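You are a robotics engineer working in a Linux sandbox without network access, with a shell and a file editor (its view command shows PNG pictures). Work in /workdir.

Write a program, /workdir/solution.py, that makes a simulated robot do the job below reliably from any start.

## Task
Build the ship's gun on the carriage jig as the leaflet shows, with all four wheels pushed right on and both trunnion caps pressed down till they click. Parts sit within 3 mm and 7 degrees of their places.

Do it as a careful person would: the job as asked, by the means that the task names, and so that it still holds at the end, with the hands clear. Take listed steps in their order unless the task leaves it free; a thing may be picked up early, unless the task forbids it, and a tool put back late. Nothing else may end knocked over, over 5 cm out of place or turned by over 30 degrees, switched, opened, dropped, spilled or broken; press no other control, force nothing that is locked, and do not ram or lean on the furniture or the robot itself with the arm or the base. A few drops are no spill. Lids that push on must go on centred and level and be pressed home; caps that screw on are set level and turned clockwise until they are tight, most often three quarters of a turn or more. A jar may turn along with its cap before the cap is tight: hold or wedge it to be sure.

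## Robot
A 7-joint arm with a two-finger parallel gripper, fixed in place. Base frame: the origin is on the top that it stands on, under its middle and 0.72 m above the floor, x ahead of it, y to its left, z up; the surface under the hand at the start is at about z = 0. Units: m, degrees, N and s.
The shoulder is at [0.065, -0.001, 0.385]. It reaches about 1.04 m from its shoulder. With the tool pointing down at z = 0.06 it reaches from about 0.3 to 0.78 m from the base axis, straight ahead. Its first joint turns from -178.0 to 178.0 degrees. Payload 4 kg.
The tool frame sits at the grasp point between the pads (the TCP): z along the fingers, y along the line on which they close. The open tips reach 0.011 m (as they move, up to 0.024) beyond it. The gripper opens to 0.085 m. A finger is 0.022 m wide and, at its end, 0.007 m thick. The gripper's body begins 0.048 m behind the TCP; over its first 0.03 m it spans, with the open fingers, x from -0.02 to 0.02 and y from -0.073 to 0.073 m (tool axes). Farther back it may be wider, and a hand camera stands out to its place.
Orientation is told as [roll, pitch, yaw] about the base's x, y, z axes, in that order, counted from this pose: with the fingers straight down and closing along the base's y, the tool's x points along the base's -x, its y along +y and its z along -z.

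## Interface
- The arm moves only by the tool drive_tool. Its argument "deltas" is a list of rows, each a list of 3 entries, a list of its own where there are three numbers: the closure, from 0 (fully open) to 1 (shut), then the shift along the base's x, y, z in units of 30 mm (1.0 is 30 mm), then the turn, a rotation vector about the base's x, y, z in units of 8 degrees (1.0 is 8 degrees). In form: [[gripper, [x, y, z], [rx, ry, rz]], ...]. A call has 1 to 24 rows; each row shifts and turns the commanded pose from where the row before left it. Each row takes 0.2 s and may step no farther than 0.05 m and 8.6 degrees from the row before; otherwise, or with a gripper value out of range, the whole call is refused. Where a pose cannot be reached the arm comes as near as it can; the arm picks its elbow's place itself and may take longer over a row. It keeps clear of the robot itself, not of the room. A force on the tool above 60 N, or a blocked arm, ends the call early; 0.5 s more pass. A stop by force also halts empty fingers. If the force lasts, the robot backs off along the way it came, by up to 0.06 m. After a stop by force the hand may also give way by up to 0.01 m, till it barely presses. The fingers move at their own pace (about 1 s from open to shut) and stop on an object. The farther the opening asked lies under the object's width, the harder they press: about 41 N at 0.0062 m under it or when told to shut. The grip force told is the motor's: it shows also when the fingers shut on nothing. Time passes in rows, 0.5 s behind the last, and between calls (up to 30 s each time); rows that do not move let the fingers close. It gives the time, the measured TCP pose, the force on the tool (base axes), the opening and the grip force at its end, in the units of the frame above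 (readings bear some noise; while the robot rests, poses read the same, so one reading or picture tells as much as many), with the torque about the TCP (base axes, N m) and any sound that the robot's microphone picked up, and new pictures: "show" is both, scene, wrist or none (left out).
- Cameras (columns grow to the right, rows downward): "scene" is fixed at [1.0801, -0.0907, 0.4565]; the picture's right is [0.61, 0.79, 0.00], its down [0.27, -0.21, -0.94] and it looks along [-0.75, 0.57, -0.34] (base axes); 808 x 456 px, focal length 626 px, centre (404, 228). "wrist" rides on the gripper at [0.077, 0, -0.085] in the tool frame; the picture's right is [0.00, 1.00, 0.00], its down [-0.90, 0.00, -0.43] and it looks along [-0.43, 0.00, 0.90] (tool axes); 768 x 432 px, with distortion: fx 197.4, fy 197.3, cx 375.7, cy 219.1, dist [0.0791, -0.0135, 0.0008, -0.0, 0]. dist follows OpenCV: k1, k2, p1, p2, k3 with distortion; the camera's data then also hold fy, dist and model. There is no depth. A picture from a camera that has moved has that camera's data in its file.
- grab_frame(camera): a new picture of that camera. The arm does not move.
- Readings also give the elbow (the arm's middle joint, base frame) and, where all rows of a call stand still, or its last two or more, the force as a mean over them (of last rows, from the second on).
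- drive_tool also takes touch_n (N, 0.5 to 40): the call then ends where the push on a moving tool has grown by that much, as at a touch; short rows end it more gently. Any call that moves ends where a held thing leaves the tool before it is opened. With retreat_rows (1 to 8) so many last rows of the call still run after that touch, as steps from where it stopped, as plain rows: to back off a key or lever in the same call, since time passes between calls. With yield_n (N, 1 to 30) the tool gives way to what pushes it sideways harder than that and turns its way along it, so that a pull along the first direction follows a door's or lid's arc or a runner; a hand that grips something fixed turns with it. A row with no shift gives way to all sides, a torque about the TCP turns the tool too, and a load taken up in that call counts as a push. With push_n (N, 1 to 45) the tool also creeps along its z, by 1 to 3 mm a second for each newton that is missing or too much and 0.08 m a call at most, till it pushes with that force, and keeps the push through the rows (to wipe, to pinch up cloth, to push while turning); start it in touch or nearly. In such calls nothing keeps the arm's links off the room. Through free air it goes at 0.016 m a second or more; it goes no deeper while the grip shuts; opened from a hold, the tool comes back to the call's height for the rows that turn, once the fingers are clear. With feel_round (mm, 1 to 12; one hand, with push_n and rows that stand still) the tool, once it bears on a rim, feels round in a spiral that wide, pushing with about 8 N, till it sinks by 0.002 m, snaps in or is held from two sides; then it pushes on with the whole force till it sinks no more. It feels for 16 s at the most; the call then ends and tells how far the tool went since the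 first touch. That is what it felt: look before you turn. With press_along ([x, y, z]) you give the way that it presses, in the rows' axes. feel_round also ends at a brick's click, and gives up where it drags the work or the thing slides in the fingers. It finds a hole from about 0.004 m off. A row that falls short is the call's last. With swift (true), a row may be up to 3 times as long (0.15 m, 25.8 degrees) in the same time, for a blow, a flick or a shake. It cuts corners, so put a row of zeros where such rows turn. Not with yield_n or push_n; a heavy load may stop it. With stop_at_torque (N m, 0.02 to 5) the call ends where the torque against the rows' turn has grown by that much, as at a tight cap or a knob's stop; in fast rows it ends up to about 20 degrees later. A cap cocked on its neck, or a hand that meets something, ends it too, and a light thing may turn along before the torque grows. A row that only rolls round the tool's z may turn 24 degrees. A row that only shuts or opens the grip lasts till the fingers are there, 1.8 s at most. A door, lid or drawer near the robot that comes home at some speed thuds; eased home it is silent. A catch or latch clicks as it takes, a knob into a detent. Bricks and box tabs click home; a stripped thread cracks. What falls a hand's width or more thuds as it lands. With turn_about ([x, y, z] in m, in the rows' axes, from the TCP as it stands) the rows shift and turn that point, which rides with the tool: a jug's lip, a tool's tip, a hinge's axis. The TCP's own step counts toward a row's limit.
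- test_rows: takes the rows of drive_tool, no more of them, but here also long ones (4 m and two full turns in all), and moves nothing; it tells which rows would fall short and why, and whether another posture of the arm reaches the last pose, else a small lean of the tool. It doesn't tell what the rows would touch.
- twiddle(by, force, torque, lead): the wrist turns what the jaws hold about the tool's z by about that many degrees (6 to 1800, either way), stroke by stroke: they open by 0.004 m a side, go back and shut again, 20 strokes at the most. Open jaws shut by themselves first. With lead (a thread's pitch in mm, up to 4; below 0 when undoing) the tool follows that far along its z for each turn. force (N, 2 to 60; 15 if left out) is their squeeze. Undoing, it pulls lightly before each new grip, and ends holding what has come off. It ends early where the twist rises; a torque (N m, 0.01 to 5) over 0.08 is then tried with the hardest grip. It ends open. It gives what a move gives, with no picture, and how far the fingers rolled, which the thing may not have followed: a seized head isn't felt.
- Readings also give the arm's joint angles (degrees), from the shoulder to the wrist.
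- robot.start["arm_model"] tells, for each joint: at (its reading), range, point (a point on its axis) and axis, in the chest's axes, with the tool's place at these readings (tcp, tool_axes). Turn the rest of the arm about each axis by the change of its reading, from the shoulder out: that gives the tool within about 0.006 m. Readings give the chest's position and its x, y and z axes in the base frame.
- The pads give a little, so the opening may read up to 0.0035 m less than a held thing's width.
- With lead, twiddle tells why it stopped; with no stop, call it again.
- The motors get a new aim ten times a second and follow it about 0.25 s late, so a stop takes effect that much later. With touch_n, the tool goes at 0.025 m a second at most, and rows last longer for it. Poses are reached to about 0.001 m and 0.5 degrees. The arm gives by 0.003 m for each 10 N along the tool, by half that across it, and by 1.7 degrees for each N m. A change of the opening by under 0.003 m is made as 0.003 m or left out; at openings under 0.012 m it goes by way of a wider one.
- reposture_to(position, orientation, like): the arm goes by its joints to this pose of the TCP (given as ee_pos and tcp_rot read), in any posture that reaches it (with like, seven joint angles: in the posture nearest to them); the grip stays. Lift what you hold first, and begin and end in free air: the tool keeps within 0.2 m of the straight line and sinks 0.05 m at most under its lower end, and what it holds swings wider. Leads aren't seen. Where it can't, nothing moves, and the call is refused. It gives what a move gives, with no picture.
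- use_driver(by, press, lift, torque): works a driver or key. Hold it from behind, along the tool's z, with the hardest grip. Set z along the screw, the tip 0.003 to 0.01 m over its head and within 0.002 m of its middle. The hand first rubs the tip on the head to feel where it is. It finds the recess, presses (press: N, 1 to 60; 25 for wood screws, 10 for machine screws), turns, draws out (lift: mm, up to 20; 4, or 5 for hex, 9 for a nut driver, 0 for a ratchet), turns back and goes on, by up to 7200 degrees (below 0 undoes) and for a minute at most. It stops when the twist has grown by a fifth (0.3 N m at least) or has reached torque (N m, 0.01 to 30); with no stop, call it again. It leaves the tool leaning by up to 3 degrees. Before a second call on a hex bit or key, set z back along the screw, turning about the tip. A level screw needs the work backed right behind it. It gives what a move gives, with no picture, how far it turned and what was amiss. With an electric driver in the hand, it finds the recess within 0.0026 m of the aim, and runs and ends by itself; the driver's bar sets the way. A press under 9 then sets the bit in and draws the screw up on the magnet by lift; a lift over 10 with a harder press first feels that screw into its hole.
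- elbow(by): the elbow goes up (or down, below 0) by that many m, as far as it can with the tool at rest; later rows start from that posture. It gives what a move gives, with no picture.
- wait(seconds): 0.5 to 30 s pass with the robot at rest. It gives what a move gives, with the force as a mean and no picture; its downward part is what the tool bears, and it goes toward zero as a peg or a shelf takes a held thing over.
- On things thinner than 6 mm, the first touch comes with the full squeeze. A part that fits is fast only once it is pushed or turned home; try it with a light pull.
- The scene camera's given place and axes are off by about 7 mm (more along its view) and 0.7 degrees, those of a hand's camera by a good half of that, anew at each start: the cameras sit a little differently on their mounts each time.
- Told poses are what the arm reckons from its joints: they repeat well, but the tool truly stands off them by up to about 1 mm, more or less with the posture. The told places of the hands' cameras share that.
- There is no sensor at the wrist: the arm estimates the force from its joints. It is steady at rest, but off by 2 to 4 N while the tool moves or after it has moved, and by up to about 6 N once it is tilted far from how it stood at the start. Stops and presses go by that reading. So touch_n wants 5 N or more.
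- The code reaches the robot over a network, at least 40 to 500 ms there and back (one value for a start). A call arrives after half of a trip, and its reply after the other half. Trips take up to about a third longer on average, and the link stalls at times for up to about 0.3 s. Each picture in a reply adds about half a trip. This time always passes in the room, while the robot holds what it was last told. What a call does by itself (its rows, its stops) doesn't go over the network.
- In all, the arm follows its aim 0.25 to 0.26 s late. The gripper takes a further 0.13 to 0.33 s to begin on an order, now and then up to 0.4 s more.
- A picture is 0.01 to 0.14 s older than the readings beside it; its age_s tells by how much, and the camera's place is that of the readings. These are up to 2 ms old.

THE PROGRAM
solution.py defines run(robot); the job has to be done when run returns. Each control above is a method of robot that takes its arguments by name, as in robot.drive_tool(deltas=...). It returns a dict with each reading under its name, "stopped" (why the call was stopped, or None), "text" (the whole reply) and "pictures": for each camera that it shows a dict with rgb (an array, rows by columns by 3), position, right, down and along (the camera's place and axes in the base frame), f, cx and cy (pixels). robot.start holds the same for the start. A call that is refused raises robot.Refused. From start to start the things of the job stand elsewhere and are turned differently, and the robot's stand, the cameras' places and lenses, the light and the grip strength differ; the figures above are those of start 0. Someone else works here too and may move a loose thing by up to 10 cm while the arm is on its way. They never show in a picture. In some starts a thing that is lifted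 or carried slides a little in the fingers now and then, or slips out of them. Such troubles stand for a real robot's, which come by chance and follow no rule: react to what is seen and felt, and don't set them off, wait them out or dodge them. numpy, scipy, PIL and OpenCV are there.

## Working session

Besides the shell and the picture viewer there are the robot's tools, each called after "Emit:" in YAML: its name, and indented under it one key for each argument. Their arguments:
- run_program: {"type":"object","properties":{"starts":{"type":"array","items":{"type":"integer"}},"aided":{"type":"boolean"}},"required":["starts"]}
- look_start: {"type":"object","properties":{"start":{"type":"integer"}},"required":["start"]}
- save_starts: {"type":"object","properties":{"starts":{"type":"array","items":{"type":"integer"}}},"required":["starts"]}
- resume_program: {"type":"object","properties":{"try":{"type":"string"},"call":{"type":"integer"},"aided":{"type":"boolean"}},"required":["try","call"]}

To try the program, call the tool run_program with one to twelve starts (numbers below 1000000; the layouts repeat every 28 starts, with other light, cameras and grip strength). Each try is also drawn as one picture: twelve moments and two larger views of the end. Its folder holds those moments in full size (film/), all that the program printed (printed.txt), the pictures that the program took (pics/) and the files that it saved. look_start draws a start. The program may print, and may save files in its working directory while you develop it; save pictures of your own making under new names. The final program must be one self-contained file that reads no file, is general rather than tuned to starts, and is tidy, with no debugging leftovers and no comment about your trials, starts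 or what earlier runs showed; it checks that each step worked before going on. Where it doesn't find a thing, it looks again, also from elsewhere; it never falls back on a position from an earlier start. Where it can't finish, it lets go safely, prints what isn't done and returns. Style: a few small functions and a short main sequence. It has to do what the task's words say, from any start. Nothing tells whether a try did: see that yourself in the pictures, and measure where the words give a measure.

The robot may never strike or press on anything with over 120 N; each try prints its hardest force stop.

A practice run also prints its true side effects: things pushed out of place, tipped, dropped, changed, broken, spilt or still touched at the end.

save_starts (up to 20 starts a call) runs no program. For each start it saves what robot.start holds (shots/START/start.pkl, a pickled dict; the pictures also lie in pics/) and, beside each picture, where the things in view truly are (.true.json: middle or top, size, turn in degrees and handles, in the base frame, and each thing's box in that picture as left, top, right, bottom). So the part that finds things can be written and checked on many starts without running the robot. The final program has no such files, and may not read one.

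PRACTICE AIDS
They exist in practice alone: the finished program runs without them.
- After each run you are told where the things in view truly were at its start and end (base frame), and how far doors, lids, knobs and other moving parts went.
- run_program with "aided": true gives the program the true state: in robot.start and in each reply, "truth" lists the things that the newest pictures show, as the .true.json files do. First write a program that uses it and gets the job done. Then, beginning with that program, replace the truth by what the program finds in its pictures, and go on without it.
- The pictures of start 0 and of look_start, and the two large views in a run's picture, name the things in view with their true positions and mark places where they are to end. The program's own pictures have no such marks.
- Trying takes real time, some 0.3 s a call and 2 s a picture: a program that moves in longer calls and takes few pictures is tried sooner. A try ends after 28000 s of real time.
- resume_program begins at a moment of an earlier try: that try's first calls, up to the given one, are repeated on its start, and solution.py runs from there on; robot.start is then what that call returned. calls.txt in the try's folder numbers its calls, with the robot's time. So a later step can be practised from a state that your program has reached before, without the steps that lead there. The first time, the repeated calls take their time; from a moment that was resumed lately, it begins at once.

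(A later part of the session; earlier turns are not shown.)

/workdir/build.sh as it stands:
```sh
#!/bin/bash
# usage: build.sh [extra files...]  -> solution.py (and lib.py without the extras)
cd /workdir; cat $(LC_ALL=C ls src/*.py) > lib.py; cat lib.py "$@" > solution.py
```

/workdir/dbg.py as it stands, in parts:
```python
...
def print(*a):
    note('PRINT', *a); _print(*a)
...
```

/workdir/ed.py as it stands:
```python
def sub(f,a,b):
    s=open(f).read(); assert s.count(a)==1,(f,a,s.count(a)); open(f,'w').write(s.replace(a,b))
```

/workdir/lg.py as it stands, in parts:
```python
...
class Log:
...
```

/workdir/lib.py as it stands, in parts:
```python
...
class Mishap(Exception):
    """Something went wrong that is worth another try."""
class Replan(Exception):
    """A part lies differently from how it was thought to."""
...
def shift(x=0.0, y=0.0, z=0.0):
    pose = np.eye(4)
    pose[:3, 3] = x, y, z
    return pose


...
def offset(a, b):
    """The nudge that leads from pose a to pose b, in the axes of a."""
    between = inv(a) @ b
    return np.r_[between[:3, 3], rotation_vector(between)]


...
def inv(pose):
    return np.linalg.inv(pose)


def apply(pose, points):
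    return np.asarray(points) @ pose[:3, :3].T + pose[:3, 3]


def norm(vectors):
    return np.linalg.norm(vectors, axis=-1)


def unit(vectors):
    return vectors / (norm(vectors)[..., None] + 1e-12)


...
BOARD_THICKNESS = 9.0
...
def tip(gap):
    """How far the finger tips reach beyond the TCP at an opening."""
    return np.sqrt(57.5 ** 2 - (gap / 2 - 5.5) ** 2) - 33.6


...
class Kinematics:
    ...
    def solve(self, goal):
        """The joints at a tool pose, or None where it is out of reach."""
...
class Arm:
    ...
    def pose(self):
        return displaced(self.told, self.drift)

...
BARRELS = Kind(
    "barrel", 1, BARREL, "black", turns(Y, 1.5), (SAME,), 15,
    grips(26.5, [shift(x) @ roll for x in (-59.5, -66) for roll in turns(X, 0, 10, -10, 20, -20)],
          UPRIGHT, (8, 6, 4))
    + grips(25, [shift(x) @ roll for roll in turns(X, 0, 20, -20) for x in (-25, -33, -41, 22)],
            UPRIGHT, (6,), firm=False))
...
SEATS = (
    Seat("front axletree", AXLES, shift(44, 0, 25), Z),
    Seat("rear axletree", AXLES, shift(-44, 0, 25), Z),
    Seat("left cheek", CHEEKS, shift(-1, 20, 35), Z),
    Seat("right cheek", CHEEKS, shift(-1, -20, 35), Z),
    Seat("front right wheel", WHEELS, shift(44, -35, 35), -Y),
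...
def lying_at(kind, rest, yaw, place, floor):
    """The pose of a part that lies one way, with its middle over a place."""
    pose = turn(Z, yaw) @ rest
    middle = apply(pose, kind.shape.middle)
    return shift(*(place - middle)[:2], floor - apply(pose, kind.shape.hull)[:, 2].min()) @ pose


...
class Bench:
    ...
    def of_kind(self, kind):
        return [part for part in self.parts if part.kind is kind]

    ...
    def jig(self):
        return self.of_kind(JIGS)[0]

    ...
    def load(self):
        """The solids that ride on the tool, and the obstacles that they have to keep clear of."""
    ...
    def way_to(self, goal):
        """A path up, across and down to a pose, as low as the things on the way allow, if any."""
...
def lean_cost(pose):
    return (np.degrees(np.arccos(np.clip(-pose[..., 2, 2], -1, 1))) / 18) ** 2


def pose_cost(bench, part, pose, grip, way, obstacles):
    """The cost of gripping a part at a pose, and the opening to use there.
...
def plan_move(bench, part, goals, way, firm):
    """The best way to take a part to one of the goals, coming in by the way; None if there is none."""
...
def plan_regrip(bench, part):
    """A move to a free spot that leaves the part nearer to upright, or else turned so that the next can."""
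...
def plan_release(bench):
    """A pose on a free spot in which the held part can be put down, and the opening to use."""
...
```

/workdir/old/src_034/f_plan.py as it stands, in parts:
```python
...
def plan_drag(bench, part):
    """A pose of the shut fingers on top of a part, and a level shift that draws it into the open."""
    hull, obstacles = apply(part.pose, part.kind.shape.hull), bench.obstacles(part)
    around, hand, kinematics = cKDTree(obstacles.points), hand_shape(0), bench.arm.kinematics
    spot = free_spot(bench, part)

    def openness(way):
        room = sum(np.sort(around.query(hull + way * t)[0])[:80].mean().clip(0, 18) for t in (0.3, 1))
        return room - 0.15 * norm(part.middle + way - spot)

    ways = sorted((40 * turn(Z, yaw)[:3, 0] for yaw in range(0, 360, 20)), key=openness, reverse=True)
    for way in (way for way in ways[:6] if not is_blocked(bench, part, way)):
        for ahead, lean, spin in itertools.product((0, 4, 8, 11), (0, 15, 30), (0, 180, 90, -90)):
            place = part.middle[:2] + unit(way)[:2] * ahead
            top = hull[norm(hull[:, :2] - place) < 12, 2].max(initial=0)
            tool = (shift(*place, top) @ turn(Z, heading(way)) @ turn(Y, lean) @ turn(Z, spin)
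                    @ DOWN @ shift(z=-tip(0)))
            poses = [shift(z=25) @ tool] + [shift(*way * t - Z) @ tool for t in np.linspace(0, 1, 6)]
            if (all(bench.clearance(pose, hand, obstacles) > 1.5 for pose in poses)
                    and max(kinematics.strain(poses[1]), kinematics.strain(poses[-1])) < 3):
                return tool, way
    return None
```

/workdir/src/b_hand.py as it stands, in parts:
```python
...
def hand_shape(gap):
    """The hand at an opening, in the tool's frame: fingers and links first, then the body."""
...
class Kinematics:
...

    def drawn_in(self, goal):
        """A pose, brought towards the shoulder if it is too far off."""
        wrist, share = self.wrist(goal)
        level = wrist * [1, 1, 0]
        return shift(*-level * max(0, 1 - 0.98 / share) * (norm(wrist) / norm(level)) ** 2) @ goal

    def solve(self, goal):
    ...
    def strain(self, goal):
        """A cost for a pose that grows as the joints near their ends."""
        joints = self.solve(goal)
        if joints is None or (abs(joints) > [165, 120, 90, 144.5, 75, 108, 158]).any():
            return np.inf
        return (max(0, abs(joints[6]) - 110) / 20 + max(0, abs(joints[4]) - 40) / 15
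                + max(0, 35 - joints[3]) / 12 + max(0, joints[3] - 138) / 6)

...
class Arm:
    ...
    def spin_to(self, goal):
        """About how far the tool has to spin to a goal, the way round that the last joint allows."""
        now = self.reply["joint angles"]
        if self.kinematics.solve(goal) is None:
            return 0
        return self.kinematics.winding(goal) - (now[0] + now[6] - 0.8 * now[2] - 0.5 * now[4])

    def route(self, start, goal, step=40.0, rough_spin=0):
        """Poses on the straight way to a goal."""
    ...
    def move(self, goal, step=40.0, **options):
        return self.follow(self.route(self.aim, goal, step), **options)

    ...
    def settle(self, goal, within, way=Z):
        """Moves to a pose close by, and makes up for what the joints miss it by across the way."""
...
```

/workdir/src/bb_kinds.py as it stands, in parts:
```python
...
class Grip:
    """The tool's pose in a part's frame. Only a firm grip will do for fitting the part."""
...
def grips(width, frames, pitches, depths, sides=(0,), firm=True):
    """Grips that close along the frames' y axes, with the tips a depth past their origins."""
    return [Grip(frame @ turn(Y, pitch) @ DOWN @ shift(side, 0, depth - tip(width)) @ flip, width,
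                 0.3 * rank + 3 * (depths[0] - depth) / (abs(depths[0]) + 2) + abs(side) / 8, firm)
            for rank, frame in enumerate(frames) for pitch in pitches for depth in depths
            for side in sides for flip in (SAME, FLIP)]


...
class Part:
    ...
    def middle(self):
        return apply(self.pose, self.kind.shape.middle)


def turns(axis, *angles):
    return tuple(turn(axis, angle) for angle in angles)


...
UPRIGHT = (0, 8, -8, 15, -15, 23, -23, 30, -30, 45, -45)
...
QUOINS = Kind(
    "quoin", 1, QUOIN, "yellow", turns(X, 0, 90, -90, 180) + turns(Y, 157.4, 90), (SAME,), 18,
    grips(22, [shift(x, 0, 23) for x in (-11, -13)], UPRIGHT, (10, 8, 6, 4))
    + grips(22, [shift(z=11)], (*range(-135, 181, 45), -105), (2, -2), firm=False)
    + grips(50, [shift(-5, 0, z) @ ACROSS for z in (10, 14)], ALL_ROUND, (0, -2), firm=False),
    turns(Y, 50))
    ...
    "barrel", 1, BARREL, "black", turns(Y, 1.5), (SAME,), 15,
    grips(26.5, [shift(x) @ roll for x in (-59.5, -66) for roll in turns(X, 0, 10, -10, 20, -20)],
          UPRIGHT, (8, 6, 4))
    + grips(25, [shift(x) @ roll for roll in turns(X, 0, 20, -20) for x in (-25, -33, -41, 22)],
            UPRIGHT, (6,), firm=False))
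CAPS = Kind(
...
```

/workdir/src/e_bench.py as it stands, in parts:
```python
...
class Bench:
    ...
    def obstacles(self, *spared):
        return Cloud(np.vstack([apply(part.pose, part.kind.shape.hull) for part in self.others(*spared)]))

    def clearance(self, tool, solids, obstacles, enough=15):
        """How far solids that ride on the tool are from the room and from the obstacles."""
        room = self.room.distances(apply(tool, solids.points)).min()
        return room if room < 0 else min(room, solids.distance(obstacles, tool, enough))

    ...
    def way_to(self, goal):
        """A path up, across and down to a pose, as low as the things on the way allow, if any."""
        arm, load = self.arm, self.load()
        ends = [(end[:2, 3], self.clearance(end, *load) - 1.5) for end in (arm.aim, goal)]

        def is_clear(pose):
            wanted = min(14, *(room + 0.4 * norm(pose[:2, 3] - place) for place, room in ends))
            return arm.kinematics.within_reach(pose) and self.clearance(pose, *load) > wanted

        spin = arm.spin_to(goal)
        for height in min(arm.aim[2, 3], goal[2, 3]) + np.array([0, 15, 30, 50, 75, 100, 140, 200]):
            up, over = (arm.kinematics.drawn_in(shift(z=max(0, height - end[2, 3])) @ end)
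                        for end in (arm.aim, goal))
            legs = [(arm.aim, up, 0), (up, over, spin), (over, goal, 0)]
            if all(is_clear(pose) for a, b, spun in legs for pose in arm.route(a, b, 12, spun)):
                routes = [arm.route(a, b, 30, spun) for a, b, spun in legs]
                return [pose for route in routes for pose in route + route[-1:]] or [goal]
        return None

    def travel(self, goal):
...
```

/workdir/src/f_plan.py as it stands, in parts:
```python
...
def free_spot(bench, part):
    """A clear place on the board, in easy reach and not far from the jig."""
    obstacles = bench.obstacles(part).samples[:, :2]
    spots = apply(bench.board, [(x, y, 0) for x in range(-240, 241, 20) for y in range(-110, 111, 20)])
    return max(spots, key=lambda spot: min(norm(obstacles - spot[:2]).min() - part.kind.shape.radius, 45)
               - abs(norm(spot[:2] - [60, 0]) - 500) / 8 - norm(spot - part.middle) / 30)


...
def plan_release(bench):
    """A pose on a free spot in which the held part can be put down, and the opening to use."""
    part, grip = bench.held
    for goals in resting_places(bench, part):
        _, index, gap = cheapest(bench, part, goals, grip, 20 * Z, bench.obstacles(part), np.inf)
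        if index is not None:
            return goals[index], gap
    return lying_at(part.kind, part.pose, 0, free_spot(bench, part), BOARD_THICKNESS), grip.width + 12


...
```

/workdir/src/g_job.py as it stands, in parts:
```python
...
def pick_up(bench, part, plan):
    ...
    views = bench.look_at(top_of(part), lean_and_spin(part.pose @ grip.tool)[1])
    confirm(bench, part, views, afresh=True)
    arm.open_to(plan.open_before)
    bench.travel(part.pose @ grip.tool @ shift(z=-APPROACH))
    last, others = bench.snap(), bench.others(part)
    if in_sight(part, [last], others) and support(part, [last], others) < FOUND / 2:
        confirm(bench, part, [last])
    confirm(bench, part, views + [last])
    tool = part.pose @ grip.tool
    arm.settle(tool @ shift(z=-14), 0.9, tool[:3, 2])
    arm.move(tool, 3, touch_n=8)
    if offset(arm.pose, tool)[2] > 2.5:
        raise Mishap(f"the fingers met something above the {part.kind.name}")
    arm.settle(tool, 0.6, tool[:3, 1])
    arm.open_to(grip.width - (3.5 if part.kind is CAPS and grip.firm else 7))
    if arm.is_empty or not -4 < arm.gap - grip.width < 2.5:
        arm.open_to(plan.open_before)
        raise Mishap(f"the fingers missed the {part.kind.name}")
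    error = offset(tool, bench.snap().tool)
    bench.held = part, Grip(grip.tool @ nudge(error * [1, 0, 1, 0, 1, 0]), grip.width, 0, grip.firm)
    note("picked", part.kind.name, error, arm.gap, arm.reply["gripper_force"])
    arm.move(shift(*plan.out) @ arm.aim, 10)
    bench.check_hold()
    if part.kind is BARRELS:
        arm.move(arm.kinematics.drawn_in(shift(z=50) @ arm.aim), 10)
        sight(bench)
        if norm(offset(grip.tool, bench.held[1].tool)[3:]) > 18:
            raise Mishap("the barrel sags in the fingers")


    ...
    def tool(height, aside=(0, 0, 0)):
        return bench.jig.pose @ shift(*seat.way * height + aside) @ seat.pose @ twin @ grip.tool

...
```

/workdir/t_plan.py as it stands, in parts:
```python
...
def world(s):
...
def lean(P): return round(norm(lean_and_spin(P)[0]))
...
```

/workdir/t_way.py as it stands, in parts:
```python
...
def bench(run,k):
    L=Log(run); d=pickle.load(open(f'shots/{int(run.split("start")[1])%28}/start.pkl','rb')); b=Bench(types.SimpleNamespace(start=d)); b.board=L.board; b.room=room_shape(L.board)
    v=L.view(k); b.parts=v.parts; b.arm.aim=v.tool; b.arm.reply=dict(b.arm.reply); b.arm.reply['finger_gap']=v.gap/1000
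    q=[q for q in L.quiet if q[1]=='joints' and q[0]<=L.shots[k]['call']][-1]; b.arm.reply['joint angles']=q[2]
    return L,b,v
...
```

```bash
cd /workdir && cat t_plan.py t_way.py; grep -n "def lying_at" -A 8 src/*.py; ls runs | tail -12; cat nt.sh
```

```text
import sys,time,pickle,types
from lib import *
import lib
from tab import things
KD={'axletree':AXLES,'carriage cheek':CHEEKS,'carriage wheel':WHEELS,'quoin':QUOINS,'gun barrel':BARRELS,'trunnion cap':CAPS,'carriage jig':JIGS}
def world(s):
    d=pickle.load(open(f'shots/{s}/start.pkl','rb')); b=Bench(types.SimpleNamespace(start=d))
    L=things(s); ch=[t for t in L if t['name']=='carriage cheek']; y=ch[0]['yaw']
    c=np.mean([t['centre'] for t in ch],0)*1000
    b.board=shift(c[0],c[1],9)@turn(Z,y)@shift(216,-82.5); b.room=room_shape(b.board)
    b.parts=[Part(JIGS,b.board@shift(0,35))]
    for t in L:
        k=KD.get(t['name'])
        if k in(None,JIGS): continue
        R=turn(Z,t['yaw'])
        if t['tilt']==90: R=R@(turn(Y,90) if k is AXLES else turn(X,90))
        elif k is BARRELS: R=R@turn(X,t['tilt'])
        elif t['tilt']:
            opts=[R@turn(X if k is AXLES else Y,sg*t['tilt']) for sg in(1,-1)]
            C=shift(*np.array(t['centre'])*1000)
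            R=max(opts,key=lambda R:b.room.distances(apply(C@R@shift(*-k.shape.middle),k.shape.hull)).min())
        P=shift(*np.array(t['centre'])*1000)@R@shift(*-k.shape.middle); p=Part(k,P)
        b.parts.append(resting(p,(0,9,16)) if k is not BARRELS and t['tilt'] in(0,90) else p)
    return b
lib.note=lambda *a:None
def lean(P): return round(norm(lean_and_spin(P)[0]))
if __name__=='__main__':
  for s in map(int,sys.argv[1:]):
    b=world(s); jig=b.jig; o=f'{s}:'; t0=time.time()
    for seat in SEATS:
      kind=seat.kind
      for _ in range(3):
        loose=[p for p in b.of_kind(kind) if p.seat is None]
        if not loose: break
        goals=[jig.pose@seat.pose@t for t in kind.twins]
        plans=[(plan_move(b,p,goals,jig.pose[:3,:3]@seat.way*(kind.entry+18),True),p) for p in loose]
        plan,p=min(plans,key=lambda p:p[0].cost if p[0] else np.inf); tag=''
        if plan is None: plan=plan_regrip(b,p); tag='R'
        if plan is None: o+=f' {kind.name[:2]}:NONE{p.middle[:2].round()}'; p.pose=goals[0]; p.seat=seat; break
        if tag or plan.cost>4: o+=f" {tag}{kind.name[:2]}:{plan.cost:.1f}/{lean(p.pose@plan.twin@plan.grip.tool)}/{lean(plan.goal@plan.grip.tool)}"
        p.pose=plan.goal
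        if not tag: p.seat=seat; break
    print(o,f'{time.time()-t0:.0f}s',b.board[:2,3].round(),round(heading(b.board[:3,0])),flush=True)
from lg import *
import types,time
def bench(run,k):
    L=Log(run); d=pickle.load(open(f'shots/{int(run.split("start")[1])%28}/start.pkl','rb')); b=Bench(types.SimpleNamespace(start=d)); b.board=L.board; b.room=room_shape(L.board)
    v=L.view(k); b.parts=v.parts; b.arm.aim=v.tool; b.arm.reply=dict(b.arm.reply); b.arm.reply['finger_gap']=v.gap/1000
    q=[q for q in L.quiet if q[1]=='joints' and q[0]<=L.shots[k]['call']][-1]; b.arm.reply['joint angles']=q[2]
    return L,b,v
def why(b,goal):
    arm,load=b.arm,b.load(); ends=[(e[:2,3],b.clearance(e,*load)-1.5) for e in (arm.aim,goal)]; print('ends',ends,arm.aim[:3,3].round(),goal[:3,3].round(),arm.spin_to(goal))
    for h in min(arm.aim[2,3],goal[2,3])+np.array([0,15,30,50,75,100,140,200]):
        up,over=(arm.kinematics.drawn_in(shift(z=max(0,h-e[2,3]))@e) for e in (arm.aim,goal))
        bad=[(i,p[:3,3].round(),round(arm.kinematics.wrist(p)[1],3),round(float(b.clearance(p,*load)),1),round(float(min(14,*(r+.4*norm(p[:2,3]-pl) for pl,r in ends))),1)) for i,(a,c,s) in enumerate([(arm.aim,up,0),(up,over,arm.spin_to(goal)),(over,goal,0)]) for p in arm.route(a,c,12,s)]
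        bad=[x for x in bad if not(.335<x[2]<.982 and x[3]>x[4])]; print(round(h),len(bad),bad[:1],bad[-1:])
src/d_fit.py:264:def lying_at(kind, rest, yaw, place, floor):
src/d_fit.py-265-    """The pose of a part that lies one way, with its middle over a place."""
src/d_fit.py-266-    pose = turn(Z, yaw) @ rest
src/d_fit.py-267-    middle = apply(pose, kind.shape.middle)
src/d_fit.py-268-    return shift(*(place - middle)[:2], floor - apply(pose, kind.shape.hull)[:, 2].min()) @ pose
src/d_fit.py-269-
src/d_fit.py-270-
src/d_fit.py-271-def guesses(view, kind, place, floor, evidence):
src/d_fit.py-272-    """For each way of lying, the poses whose silhouettes cover the evidence best."""
035_start25
036_start25
037_start57
037_start58
037_start59
037_start61
037_start64
037_start70
037_start71
037_start73
037_start75
037_start82
#!/bin/bash
# nt.sh run 'start-regex' count
grep -v "seated 0.00" runs/$1/x_notes.txt | grep -E "^ *[0-9]+ p" | awk "/$2/{f=1} f" | grep -v "check\|  jig\|stays\|'jig'\|  at \|  push" | cut -c1-150 | head -${3:-40}
```

```bash
cd /workdir && export OMP_NUM_THREADS=1 OPENBLAS_NUM_THREADS=1 && python3 - <<'E'
import pickle, glob, re, numpy as np, os
for d in sorted(glob.glob('runs/037*')):
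    f = glob.glob(d+'/**/x_log.pkl', recursive=True)
    if not f: continue
    L = pickle.load(open(f[0],'rb'))
    J = {q[0]: q for q in L['quiet'] if q[1]=='joints'}
    out=[]
    for line in open(os.path.dirname(f[0])+'/x_notes.txt'):
        if ' picked ' in line:
            n=int(line.split()[0])
            ks=[k for k in range(n-8,n+1) if k in J]
            # calls with open gap before shut
            g=[J[k][5] for k in ks]; F=np.array([J[k][4] for k in ks])
            last=len(ks)-1
            out.append(round(float(np.linalg.norm(F[-3:-1]-np.median(F[:3],0),axis=1).max()),1))
    print(d, out)
E
```

```text
runs/037_start57 [1.3, 1.6, 2.0, 2.2, 1.0, 0.5, 1.8, 1.8, 1.0, 1.7, 1.6, 1.6, 1.3, 1.2]
runs/037_start58 [1.6, 1.6, 1.4, 2.2, 1.6, 1.2, 1.3, 2.9, 1.5, 2.9, 2.4, 1.7, 1.3, 1.9, 1.5, 1.1]
runs/037_start59 [2.6, 3.6, 1.7, 2.3, 3.2, 2.6, 1.2, 3.5, 0.5, 2.5, 2.0, 2.6, 2.7, 1.8, 2.1]
runs/037_start61 [2.4, 1.7, 1.6, 1.1, 1.1, 1.5, 1.3, 0.9, 1.3, 1.6, 1.3, 1.3, 2.0, 0.9]
runs/037_start64 [1.3, 2.4, 1.1, 1.9, 1.0, 1.7, 0.3, 1.4, 1.7, 0.6, 0.7, 2.6, 1.6, 2.3, 0.9]
runs/037_start70 [2.5, 2.7, 3.0, 1.9, 3.1, 2.5, 2.4, 2.5, 1.3, 2.4, 0.9, 2.1, 2.4]
runs/037_start71 [1.5, 2.0, 2.1, 0.9, 1.2, 1.9, 1.7, 0.7, 1.9, 2.6, 1.3, 14.1, 1.1, 1.6, 1.3, 1.9]
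runs/037_start73 [1.3, 1.4, 1.3, 1.4, 1.3, 1.7, 1.5, 1.4, 1.0, 0.8, 5.4, 10.6, 1.0, 1.4, 0.8]
runs/037_start75 [2.8, 1.4, 2.1, 2.5, 1.5, 1.0, 2.3, 1.6, 1.6, 1.1, 2.1, 1.1, 1.9, 2.5, 1.7, 2.0, 1.2, 1.7, 2.3]
runs/037_start82 [1.6, 4.0, 3.7, 2.5, 1.0, 2.1, 2.6, 2.0, 3.0, 2.4, 2.4, 2.7, 1.8, 2.0]
```

```bash
cd /workdir && export OMP_NUM_THREADS=1 OPENBLAS_NUM_THREADS=1 && python3 - <<'E'
from ed import sub
sub('src/g_job.py','''    tool = part.pose @ grip.tool
    arm.settle(tool @ shift(z=-14), 0.9, tool[:3, 2])
    arm.move(tool, 3, touch_n=8)
    if offset(arm.pose, tool)[2] > 2.5:
        raise Mishap(f"the fingers met something above the {part.kind.name}")
    arm.settle(tool, 0.6, tool[:3, 1])
''','''    tool, hand, obstacles = part.pose @ grip.tool, hand_shape(round(plan.open_before)), bench.obstacles(part)
    if any(bench.clearance(tool @ shift(z=-back), hand, obstacles) < 0 for back in (0, 7, 14)):
        raise Replan()
    arm.settle(tool @ shift(z=-14), 0.9, tool[:3, 2])
    if arm.move(tool, 3, touch_n=8):
        arm.settle(tool, 0.6, tool[:3, 1])
    if offset(arm.pose, tool)[2] > 2.5:
        raise Mishap(f"the fingers met something above the {part.kind.name}")
''')
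sub('src/b_hand.py','''    def drawn_in(self, goal):
        """A pose, brought towards the shoulder if it is too far off."""
        wrist, share = self.wrist(goal)
        level = wrist * [1, 1, 0]
        return shift(*-level * max(0, 1 - 0.98 / share) * (norm(wrist) / norm(level)) ** 2) @ goal
''','''    def into_reach(self, goal):
        """A pose, brought towards the shoulder if it is too far off, and away from it if too near."""
        wrist, share = self.wrist(goal)
        level = wrist * [1, 1, 0]
        outward = (np.clip(share, 0.338, 0.98) / share - 1) * norm(wrist) ** 2 / norm(level)
        return shift(*unit(level) * min(outward, 40)) @ goal
''')
sub('src/e_bench.py','''        spin = arm.spin_to(goal)
        for height in min(arm.aim[2, 3], goal[2, 3]) + np.array([0, 15, 30, 50, 75, 100, 140, 200]):
            up, over = (arm.kinematics.drawn_in(shift(z=max(0, height - end[2, 3])) @ end)
                        for end in (arm.aim, goal))
            legs = [(arm.aim, up, 0), (up, over, spin), (over, goal, 0)]
            if all(is_clear(pose) for a, b, spun in legs for pose in arm.route(a, b, 12, spun)):
                routes = [arm.route(a, b, 30, spun) for a, b, spun in legs]
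                return [pose for route in routes for pose in route + route[-1:]] or [goal]
        return None
''','''        spin, into_reach = arm.spin_to(goal), arm.kinematics.into_reach
        for height in min(arm.aim[2, 3], goal[2, 3]) + np.array([0, 15, 30, 50, 75, 100, 140, 200]):
            up, over = (into_reach(shift(z=max(0, height - end[2, 3])) @ end) for end in (arm.aim, goal))
            legs = [(arm.aim, up, 0), (up, over, spin), (over, goal, 0)]
            if all(is_clear(into_reach(pose)) for a, b, spun in legs for pose in arm.route(a, b, 12, spun)):
                routes = [arm.route(a, b, 30, spun) for a, b, spun in legs]
                return [into_reach(pose) for route in routes for pose in route + route[-1:]][:-1] + [goal]
        return None
''')
sub('src/g_job.py','arm.kinematics.drawn_in(','arm.kinematics.into_reach(')
sub('src/f_plan.py','''    return lying_at(part.kind, part.pose, 0, free_spot(bench, part), BOARD_THICKNESS), grip.width + 12
''','''    spot = free_spot(bench, part)
    as_held = [lying_at(part.kind, part.pose, yaw, spot, BOARD_THICKNESS) for yaw in range(0, 360, 30)]
    return min(as_held, key=lambda goal: bench.arm.kinematics.strain(goal @ grip.tool)), grip.width + 12
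''')
E
sed -i 's/drawn_in/into_reach/g' t_way.py; grep -n drawn_in src/*.py *.py | grep -v "^lib\|^solution"
./build.sh dbg.py; (python3 t_plan.py 0 1 2 3 4 5 6 7 8 9 10 11 12 13 > v/p0.txt &  python3 t_plan.py 14 15 16 17 18 19 20 21 22 23 24 25 26 27 > v/p1.txt; wait); cat v/p0.txt v/p1.txt
```

```text
0: Rtr:4.1/15/15 Rtr:7.5/23/23 6s [390. 400.] 90
1: Rtr:4.2/15/15 Rtr:4.9/15/15 6s [290. 450.] 90
2: Rax:0.0/0/0 Rax:13.0/45/45 Rtr:4.2/15/15 Rtr:4.9/15/15 7s [290. 450.] 90
3: wh:4.0/20/25 Rtr:4.8/15/15 Rtr:7.6/23/23 5s [340. 450.] 90
4: ax:6.8/23/23 Rax:8.3/35/35 Rwh:15.9/45/45 4s [400. 440.] -180
5: Rtr:2.8/8/8 Rtr:4.3/15/15 7s [340. 400.] 90
6: Rtr:3.2/8/8 Rtr:4.1/15/15 6s [240. 450.] 90
7: Rtr:4.2/15/15 Rtr:4.9/15/15 7s [290. 450.] 90
8: Rax:0.0/0/0 Rax:12.7/45/45 Rtr:3.2/8/8 Rtr:4.1/15/15 8s [240. 450.] 90
9: qu:6.1/23/23 4s [400. 440.] 180
10: ba:4.1/8/8 Rtr:3.2/8/8 Rtr:4.1/15/15 7s [240. 450.] 90
11: Rax:0.0/0/0 Rax:15.3/45/45 Rtr:2.8/8/8 Rtr:4.3/15/15 9s [340. 400.] 90
12: ax:9.2/30/30 Rax:10.3/36/45 ba:7.2/0/20 5s [400. 440.] 180
13: ba:8.0/25/23 Rtr:4.2/15/15 6s [290. 450.] 90
14: ax:5.7/15/23 Rtr:2.9/8/8 8s [290. 400.] 90
15: 6s [523. -42.] 135
16: Rtr:2.9/8/8 7s [290. 400.] 90
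17: ba:12.7/31/36 4s [400. 440.] 180
18: Rtr:2.8/8/8 7s [ 450. -240.] 0
19: Rqu:15.6/35/55 Rtr:2.8/8/8 Rtr:4.3/15/15 6s [340. 400.] 90
20: Rax:15.7/35/55 Rtr:2.9/8/8 5s [290. 400.] 90
21: Rtr:3.2/8/8 Rtr:4.1/15/15 6s [240. 450.] 90
22: Rtr:2.8/8/8 Rtr:4.3/15/15 6s [340. 400.] 90
23: Rax:12.9/45/45 Rtr:3.2/8/8 Rtr:4.1/15/15 5s [240. 450.] 90
24: Rtr:2.8/8/8 Rtr:4.3/15/15 6s [340. 400.] 90
25: 7s [488.  78.] 45
26: Rtr:2.8/8/8 Rtr:4.3/15/15 6s [340. 400.] 90
27: Rax:10.0/36/35 Rqu:6.4/30/30 6s [400. 340.] 180
```

```bash
cd /workdir && export OMP_NUM_THREADS=1 OPENBLAS_NUM_THREADS=1 && cat > t_bar.py <<'E'
from t_plan import *
for s in map(int,sys.argv[1:]):
    b=world(s); jig=b.jig
    for seat in SEATS[:9]:
        L=[p for p in b.of_kind(seat.kind) if p.seat is None]
        if L: L[0].pose=jig.pose@seat.pose; L[0].seat=seat
    seat=SEATS[9]; p=b.of_kind(BARRELS)[0]
    plan=plan_move(b,p,[jig.pose@seat.pose],Z*33,True); tag=''
    if plan is None: plan=plan_regrip(b,p); tag='R'
    if plan is None: print(s,'NONE'); continue
    t=apply(plan.grip.tool,Z*tip(plan.grip.width))
    print(s,tag,round(plan.cost,1),t.round(1),lean(p.pose@plan.grip.tool),lean(plan.goal@plan.grip.tool),plan.open_before,plan.open_after,end=' | ',flush=True)
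E
python3 t_bar.py $(seq 0 27); echo; cat t_dropplan.py
```

```text
0  0.3 [-59.5   0.   -8. ] 0 0 40.5 40.5 | 1  0.3 [-59.5   0.   -8. ] 0 0 40.5 40.5 | 2  0.3 [-59.5   0.   -8. ] 0 0 40.5 40.5 | 3  0.3 [-59.5   0.   -8. ] 0 0 40.5 40.5 | 4  0.3 [-59.5   0.   -8. ] 0 0 40.5 40.5 | 5  2.6 [-59.5  -1.   -5.9] 14 10 40.5 40.5 | 6  0.3 [-59.5   0.   -8. ] 0 0 40.5 40.5 | 7  0.3 [-59.5   0.   -8. ] 0 0 40.5 40.5 | 8  0.3 [-59.5   0.   -8. ] 0 0 40.5 40.5 | 9  3.9 [-58.7  -1.   -5.9] 14 13 40.5 40.5 | 10  4.1 [-58.4   0.   -7.9] 8 8 40.5 40.5 | 11  0.3 [-59.5   0.   -8. ] 0 0 40.5 40.5 | 12  7.2 [-59.5  -1.4  -3.8] 0 20 35.5 32.5 | 13  8.0 [-61.1   0.   -3.7] 25 23 40.5 40.5 | 14  0.3 [-59.5   0.   -8. ] 0 0 40.5 40.5 | 15  1.4 [-60.6   0.   -7.9] 14 8 40.5 40.5 | 16  0.3 [-59.5   0.   -8. ] 0 0 40.5 40.5 | 17  12.7 [-64.   -1.2  -3.3] 31 36 40.5 40.5 | 18  3.2 [-59.5   0.   -8. ] 11 0 40.5 40.5 | 19  0.3 [-59.5   0.   -8. ] 0 0 40.5 40.5 | 20  0.3 [-59.5   0.   -8. ] 0 0 40.5 40.5 | 21  1.9 [-59.5   0.   -8. ] 11 0 40.5 40.5 | 22  0.3 [-59.5   0.   -8. ] 2 0 40.5 40.5 | 23  0.3 [-59.5   0.   -8. ] 0 0 40.5 40.5 | 24  0.3 [-59.5   0.   -8. ] 0 0 40.5 40.5 | 25  2.5 [-59.5   0.   -6. ] 12 0 40.5 40.5 | 26  0.3 [-59.5   0.   -8. ] 0 0 40.5 40.5 | 27  1.3 [-59.5   0.   -6. ] 11 0 40.5 40.5 | 
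from t_plan import *
rng=np.random.default_rng(int(sys.argv[1]))
KK={k.name[:2]:k for k in KINDS}
for name in sys.argv[2:]:
  kind=KK[name]; res=collections.Counter(); t0=time.time()
  for it in range(20):
    s=int(rng.choice([0,4,15,18,25,22,9,1])); b=world(s); jig=b.jig
    idx=[i for i,st in enumerate(SEATS) if st.kind is kind]; n=int(rng.choice(idx))
    for st in SEATS[:n]:
        p=[p for p in b.of_kind(st.kind) if p.seat is None][0]; p.pose=jig.pose@st.pose; p.seat=st
    seat=SEATS[n]; p=[p for p in b.of_kind(kind) if p.seat is None][0]; home=p.middle.copy()
    while True:
        t=rng.random(); place=home*(1-t)+jig.middle*t+rng.normal(0,45,3); r=int(rng.integers(len(kind.rests)))
        if kind is CHEEKS: r=int(rng.choice([2,3]))
        p.pose=lying_at(kind,kind.rests[r],rng.uniform(0,360),place,b.floor(place))
        h=apply(p.pose,kind.shape.hull); loc=apply(inv(b.board),h)
        if (abs(loc[:,:2])<BOARD_HALF).all() and cKDTree(b.obstacles(p).points[:,:2]).query(h[:,:2])[0].min()>1.5: break
    where=apply(inv(b.board),p.middle)[:2].round(); o=''
    for step in range(7):
        goals=[jig.pose@seat.pose@t for t in kind.twins]
        if plan_move(b,p,goals,jig.pose[:3,:3]@seat.way*(kind.entry+18),True): o+='F'; break
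        plan=plan_regrip(b,p)
        if plan: o+='R'; p.pose=lying_at(kind,SAME,heading(plan.goal[:3,1])-90,plan.goal[:3,3],9) if any(abs(t[2]-plan.goal[2])[:3].max()<.01 for t in kind.tilts) else plan.goal; continue
        d=plan_drag(b,p)
        if d: o+='D'; p.pose=shift(*d[1])@p.pose; continue
        o+='x'; break
    res[o]+=1
    if o[-1]!='F': print('  ',name,s,n,r,where,o,flush=True)
  print(name,dict(res),round(time.time()-t0),flush=True)
```

```bash
cd /workdir && export OMP_NUM_THREADS=1 OPENBLAS_NUM_THREADS=1 && python3 t_dropplan.py 1 ba && python3 - <<'E'
from ed import sub
sub('src/bb_kinds.py','''    grips(26.5, [shift(x) @ roll for x in (-59.5, -66) for roll in turns(X, 0, 10, -10, 20, -20)],
          UPRIGHT, (8, 6, 4))
    + grips(25, [shift(x) @ roll for roll in turns(X, 0, 20, -20) for x in (-25, -33, -41, 22)],
            UPRIGHT, (6,), firm=False))''','''    grips(26.5, [shift(-59.5) @ roll for roll in turns(X, 0, 10, -10, 20, -20)], UPRIGHT, (8, 6))
    + grips(25, [shift(x) @ roll for roll in turns(X, 0, 20, -20) for x in (-25, -33, -41, -50)],
            UPRIGHT, (6,), firm=False))''')
E
./build.sh dbg.py; python3 t_bar.py 5 9 10 12 13 17 18; echo; python3 t_plan.py 12 13 17;  python3 t_dropplan.py 1 ba
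```

```text
ba {'F': 19, 'RF': 1} 7
5  2.6 [-59.5  -1.   -5.9] 14 10 40.5 40.5 | 9  3.9 [-58.7  -1.   -5.9] 14 13 40.5 40.5 | 10  4.1 [-58.4   0.   -7.9] 8 8 40.5 40.5 | 12 NONE
13 R 2.2 [-41.8   0.   -5.9] 14 9 39 39 | 17 R 3.3 [-32.2   0.   -5.9] 14 6 39 39 | 18  3.2 [-59.5   0.   -8. ] 11 0 40.5 40.5 | 
12: ax:9.2/30/30 Rax:10.3/36/45 ba:NONE[203. 294.] 6s [400. 440.] 180
13: Rba:2.2/14/9 Rtr:4.2/15/15 6s [290. 450.] 90
17: Rba:3.3/14/6 4s [400. 440.] 180
ba {'F': 18, 'RF': 1, 'DF': 1} 7
```

```bash
cd /workdir && export OMP_NUM_THREADS=1 OPENBLAS_NUM_THREADS=1 && python3 - <<'E'
from t_plan import *
b=world(12); p=b.of_kind(BARRELS)[0]; print(apply(inv(b.board),p.middle), offset(b.board,p.pose).round(1))
for seat in SEATS[:9]:
    L=[q for q in b.of_kind(seat.kind) if q.seat is None]
    if L: L[0].pose=b.jig.pose@seat.pose; L[0].seat=seat
obs=b.obstacles(p)
for x in (-20,-25,-33,-41,-50,-59.5,-66):
  for d in (8,6,4,3):
    G=grips(26,[shift(x)@r for r in turns(X,0,10,-10,20,-20)],UPRIGHT,(d,))
    c=[pose_cost(b,p,p.pose,g,20*Z,obs)[0]+lean_cost(p.pose@g.tool) for g in G]
    print(x,d,round(min(c),1),int(np.isfinite(c).sum()),end=' | ')
  print()
E
```

```text
[197. 146.  13.] [ 190.   145.1   13.     1.8  -30.1 -170.5]
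-20 8 0.0 5 | -20 6 0.0 7 | -20 4 0.0 7 | -20 3 0.0 7 | 
-25 8 0.0 5 | -25 6 0.0 7 | -25 4 0.0 7 | -25 3 0.0 7 | 
-33 8 0.3 5 | -33 6 0.0 7 | -33 4 0.0 7 | -33 3 0.0 7 | 
-41 8 0.6 5 | -41 6 0.2 7 | -41 4 0.0 7 | -41 3 0.0 7 | 
-50 8 1.1 5 | -50 6 0.6 6 | -50 4 0.4 7 | -50 3 0.2 7 | 
-59.5 8 1.3 5 | -59.5 6 1.1 6 | -59.5 4 0.6 6 | -59.5 3 0.6 6 | 
-66 8 1.8 5 | -66 6 1.5 6 | -66 4 1.0 6 | -66 3 0.7 6 | 
```

```bash
cd /workdir && ls shots/12 pics 2>/dev/null | head -20; ls runs | grep -E "start(12|40)$"; for r in $(ls runs | grep -E "start(12|40)$" | tail -2); do echo $r; grep -E "barrel" -A3 runs/$r/x_notes.txt | grep -v "\['jig" | cut -c1-160 | head -14; done
```

```text
pics:

shots/12:
pics
start.pkl
020_start12
021_start12
028_start40
021_start12
 24 p11    check barrel [-0.3 -0.0  1.3  0.1 -1.7 -1.3] apart 4.35 seated 0.00 free 0.00
 24 p11    check quoin [ 1.7 -0.8 -0.1  0.1 -1.6  0.6] apart 2.17 seated 0.00 free 0.00
 24 p11    check left trunnion cap [ 2.1 -1.9 -1.3 -0.0 -0.1 -0.2] apart 3.12 seated 0.00 free 0.00
 24 p11    check right trunnion cap [-0.5 -1.5 -0.0 -0.1 -0.5 -0.2] apart 1.63 seated 0.00 free 0.00
--
 24 p11  plan front axletree 9.24 [ -0.0  10.5 -38.2  23.5 -23.5  87.8] 28 28
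 41 p15  picked axletree [-0.2 -0.2  0.1  0.0  0.2 -0.3] 14.10 39.30
 45 p16    slid [-0.1  0.3  0.1 -0.1 -0.3  0.2] 0.57 wide [ 0.3  0.2 -0.4  0.0 -0.1  0.2] 0.58 TRUE [-0.6 -0.2 -0.0  0.4]
--
259 p82  plan front left wheel 2.48 [ -0.0   9.2 -17.8   7.9   7.9 -89.8] 45 45
273 p86  picked wheel [ 0.1 -0.4 -0.0 -0.1 -0.1 -0.1] 30.70 38.60
276 p87    slid [ 0.1  0.2  0.2 -0.1  0.4 -0.0] 0.69 wide [ 0.7  0.2 -0.6 -0.0  0.1 -0.0] 0.71 TRUE [ 0.2  0.6 -0.1 -0.1]
--
348 p112 regrip wheel 7.71 [ -0.0  22.8  -6.8  42.9 -42.9  82.4] 45 45
028_start40
 24 p11    check barrel [ 0.4 -1.6  0.2 -0.2 -0.7  1.2] apart 3.83 seated 0.00 free 0.00
 24 p11    check quoin [ 2.0 -0.0 -0.6  0.1  0.7  0.0] apart 2.32 seated 0.00 free 0.00
 24 p11    check left trunnion cap [ 0.2  0.3  0.0  0.2 -0.0  0.2] apart 0.42 seated 0.00 free 0.00
 24 p11    check right trunnion cap [-0.1  1.1  0.4  0.1  0.0 -0.1] apart 1.19 seated 0.00 free 0.00
--
 24 p11  plan front axletree 9.30 [ -0.0  10.2 -37.6  23.5 -23.5  87.8] 28 28
 37 p15  picked axletree [-0.6  0.1  0.0 -0.2 -0.2 -0.0] 13.90 17.20
 41 p16    slid [ 0.1  0.1  0.2  0.1 -0.1  0.1] 0.58 wide [-0.2  0.0  0.6  0.3 -0.3 -0.0] 0.58 TRUE [ 0.4  0.4 -0.0 -0.4]
--
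290 p94  regrip barrel 9.35 [  56.8    6.6  -18.0  -12.3   30.9 -175.5] 35.50 32.50
303 p98  picked barrel [ 0.7  0.3 -0.1  0.0 -0.1  0.0] 26.80 27.10
307 p99    slid [ 0.7 -0.3  5.6 -0.0 -1.2 -0.4] 0.33 wide [ -0.1   0.5  12.8  -0.1 -11.4   0.3] 0.55 TRUE [ 1.1 -0.2 11.4 12.2]
314 p101 plan barrel 2.66 [ 59.5  -3.0 -17.1  -0.0  15.7 179.3] 40.50 40.50
326 p105 picked barrel [-0.3  0.1 -0.2 -0.0  0.1 -0.3] 27.10 27.10
```

```bash
cd /workdir && export OMP_NUM_THREADS=1 OPENBLAS_NUM_THREADS=1 && python3 - <<'E'
from ed import sub
sub('src/bb_kinds.py','''for x in (-25, -33, -41, -50)],
            UPRIGHT, (6,), firm=False))''','''for x in (-25, -33, -41, -50)],
            UPRIGHT, (6, 4), firm=False))''')
sub('src/g_job.py','''        if norm(offset(grip.tool, bench.held[1].tool)[3:]) > 18:''','''        if grip.firm and norm(offset(grip.tool, bench.held[1].tool)[3:]) > 18:''')
E
./build.sh dbg.py; python3 t_bar.py 12 13 17; echo; python3 t_plan.py 12 13 17;  python3 t_dropplan.py 1 ba; python3 t_dropplan.py 2 ba;  python3 - <<'E'
from t_way import *
L,b,v=bench('037_start75',99)
print([ (p.kind.name,p.middle.round()) for p in b.parts if p.kind is QUOINS], L.shots[99]['held'] is not None)
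h=L.shots[99]['held']
if h:
    b.held=(b.parts[h[0]],Grip(h[1],h[2],0,False))
    goal,gap=plan_release(b); w=b.way_to(shift(z=20)@goal@h[1]); print(None if w is None else (len(w), max(norm((a-c)[:3,3]) for a,c in zip(w,w[1:]))))
E
```

```text
12 R 5.8 [-25.   -1.4  -3.8] 0 20 39 34 | 13 R 2.2 [-41.8   0.   -5.9] 14 9 39 39 | 17 R 3.3 [-32.2   0.   -5.9] 14 6 39 39 | 
12: ax:9.2/30/30 Rax:10.3/36/45 Rba:5.8/0/20 6s [400. 440.] 180
13: Rba:2.2/14/9 Rtr:4.2/15/15 6s [290. 450.] 90
17: Rba:3.3/14/6 4s [400. 440.] 180
ba {'F': 18, 'RF': 2} 8
ba {'F': 17, 'DF': 1, 'RF': 2} 10
[('quoin', array([374., -54.,  11.]))] False
```

```bash
cd /workdir && export OMP_NUM_THREADS=1 OPENBLAS_NUM_THREADS=1 && ./nt.sh 037_start75 'regrip quoin' 12; python3 - <<'E'
from t_way import *
L=Log('037_start75')
ks=[k for k,s in enumerate(L.shots) if s['held'] and s['parts'][s['held'][0]][0]=='quoin']; print(ks[:5])
for k in range(92,100):
    L,b,v=bench('037_start75',k)
    print(k, v.tool[:3,3].round(), round(v.gap), round(b.arm.kinematics.wrist(v.tool)[1],3))
E
```

```text
269 p79  regrip quoin 13.77 [  5.0 -14.5 -24.5 -35.2  35.2  84.9] 64 64
277 p82    lost quoin 0.01
277 p82  PRINT the quoin is not where it was
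308 p96  regrip quoin 13.88 [  5.0 -14.5 -24.5 -35.2  35.2  84.9] 64 64
321 p100 picked quoin [ 0.1 -0.4  0.1 -0.2 -0.0  0.0] 49.90 22.20
322 p100 PRINT there is no clear way
322 p100 PRINT there is no clear way
359 p114 regrip quoin 13.90 [  5.0 -14.5 -24.5 -35.2  35.2  84.9] 64 64
371 p118 picked quoin [-0.2 -0.4 -0.2 -0.0 -0.1 -0.3] 49.90 22.30
372 p118 PRINT there is no clear way
372 p118 PRINT there is no clear way
406 p132 regrip quoin 13.91 [  5.0 -14.5 -24.5 -35.2  35.2  84.9] 64 64
[]
92 [335. 354. 140.] 64 0.605
93 [335. 444. 140.] 64 0.705
94 [275. 444. 140.] 64 0.672
95 [275. 353. 139.] 64 0.565
96 [423. -29.  75.] 64 0.489
97 [333. -23.  76.] 64 0.369
98 [373. -91.  47.] 64 0.605
99 [373. -67.  25.] 50 0.591
```

```bash
cd /workdir && export OMP_NUM_THREADS=1 OPENBLAS_NUM_THREADS=1 && python3 - <<'E'
from t_way import *
L,b,v=bench('037_start75',99)
q=b.of_kind(QUOINS)[0]
plan=plan_regrip(b,q); print(plan.cost)
b.arm.aim=shift(z=20)@q.pose@plan.twin@plan.grip.tool; print(b.arm.aim[:3,3], v.tool[:3,3])
b.held=(q,plan.grip); t=time.time()
w=b.way_to(shift(z=20)@plan.goal@plan.grip.tool); print(None if w is None else (len(w), max(norm((a-c)[:3,3]) for a,c in zip(w,w[1:])), min(b.arm.kinematics.wrist(p)[1] for p in w), [b.arm.kinematics.solve(p).round().tolist() for p in w[::4]]), time.time()-t)
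E
```

```text
13.882184754913009
[373.03783931 -67.37904603  45.49275047] [373.48475943 -67.42536415  25.36476139]
(26, np.float64(22.00235531533515), np.float64(0.3380130804678381), [[-44.0, 59.0, 0.0, 111.0, -43.0, 52.0, -10.0], [-38.0, 56.0, 0.0, 122.0, -61.0, 43.0, 23.0], [-27.0, 56.0, 0.0, 134.0, -96.0, 40.0, 75.0], [-11.0, 58.0, 0.0, 143.0, -131.0, 51.0, 120.0], [12.0, 59.0, 0.0, 143.0, 25.0, -60.0, -37.0], [35.0, 61.0, 0.0, 143.0, 0.0, -67.0, -16.0], [44.0, 65.0, 0.0, 137.0, -11.0, -67.0, -6.0]]) 0.03783273696899414
```

```bash
cd /workdir && cp -r src old/src_038 && ./build.sh dbg.py && python3 -c "import solution"
```

```text
(no output)
```

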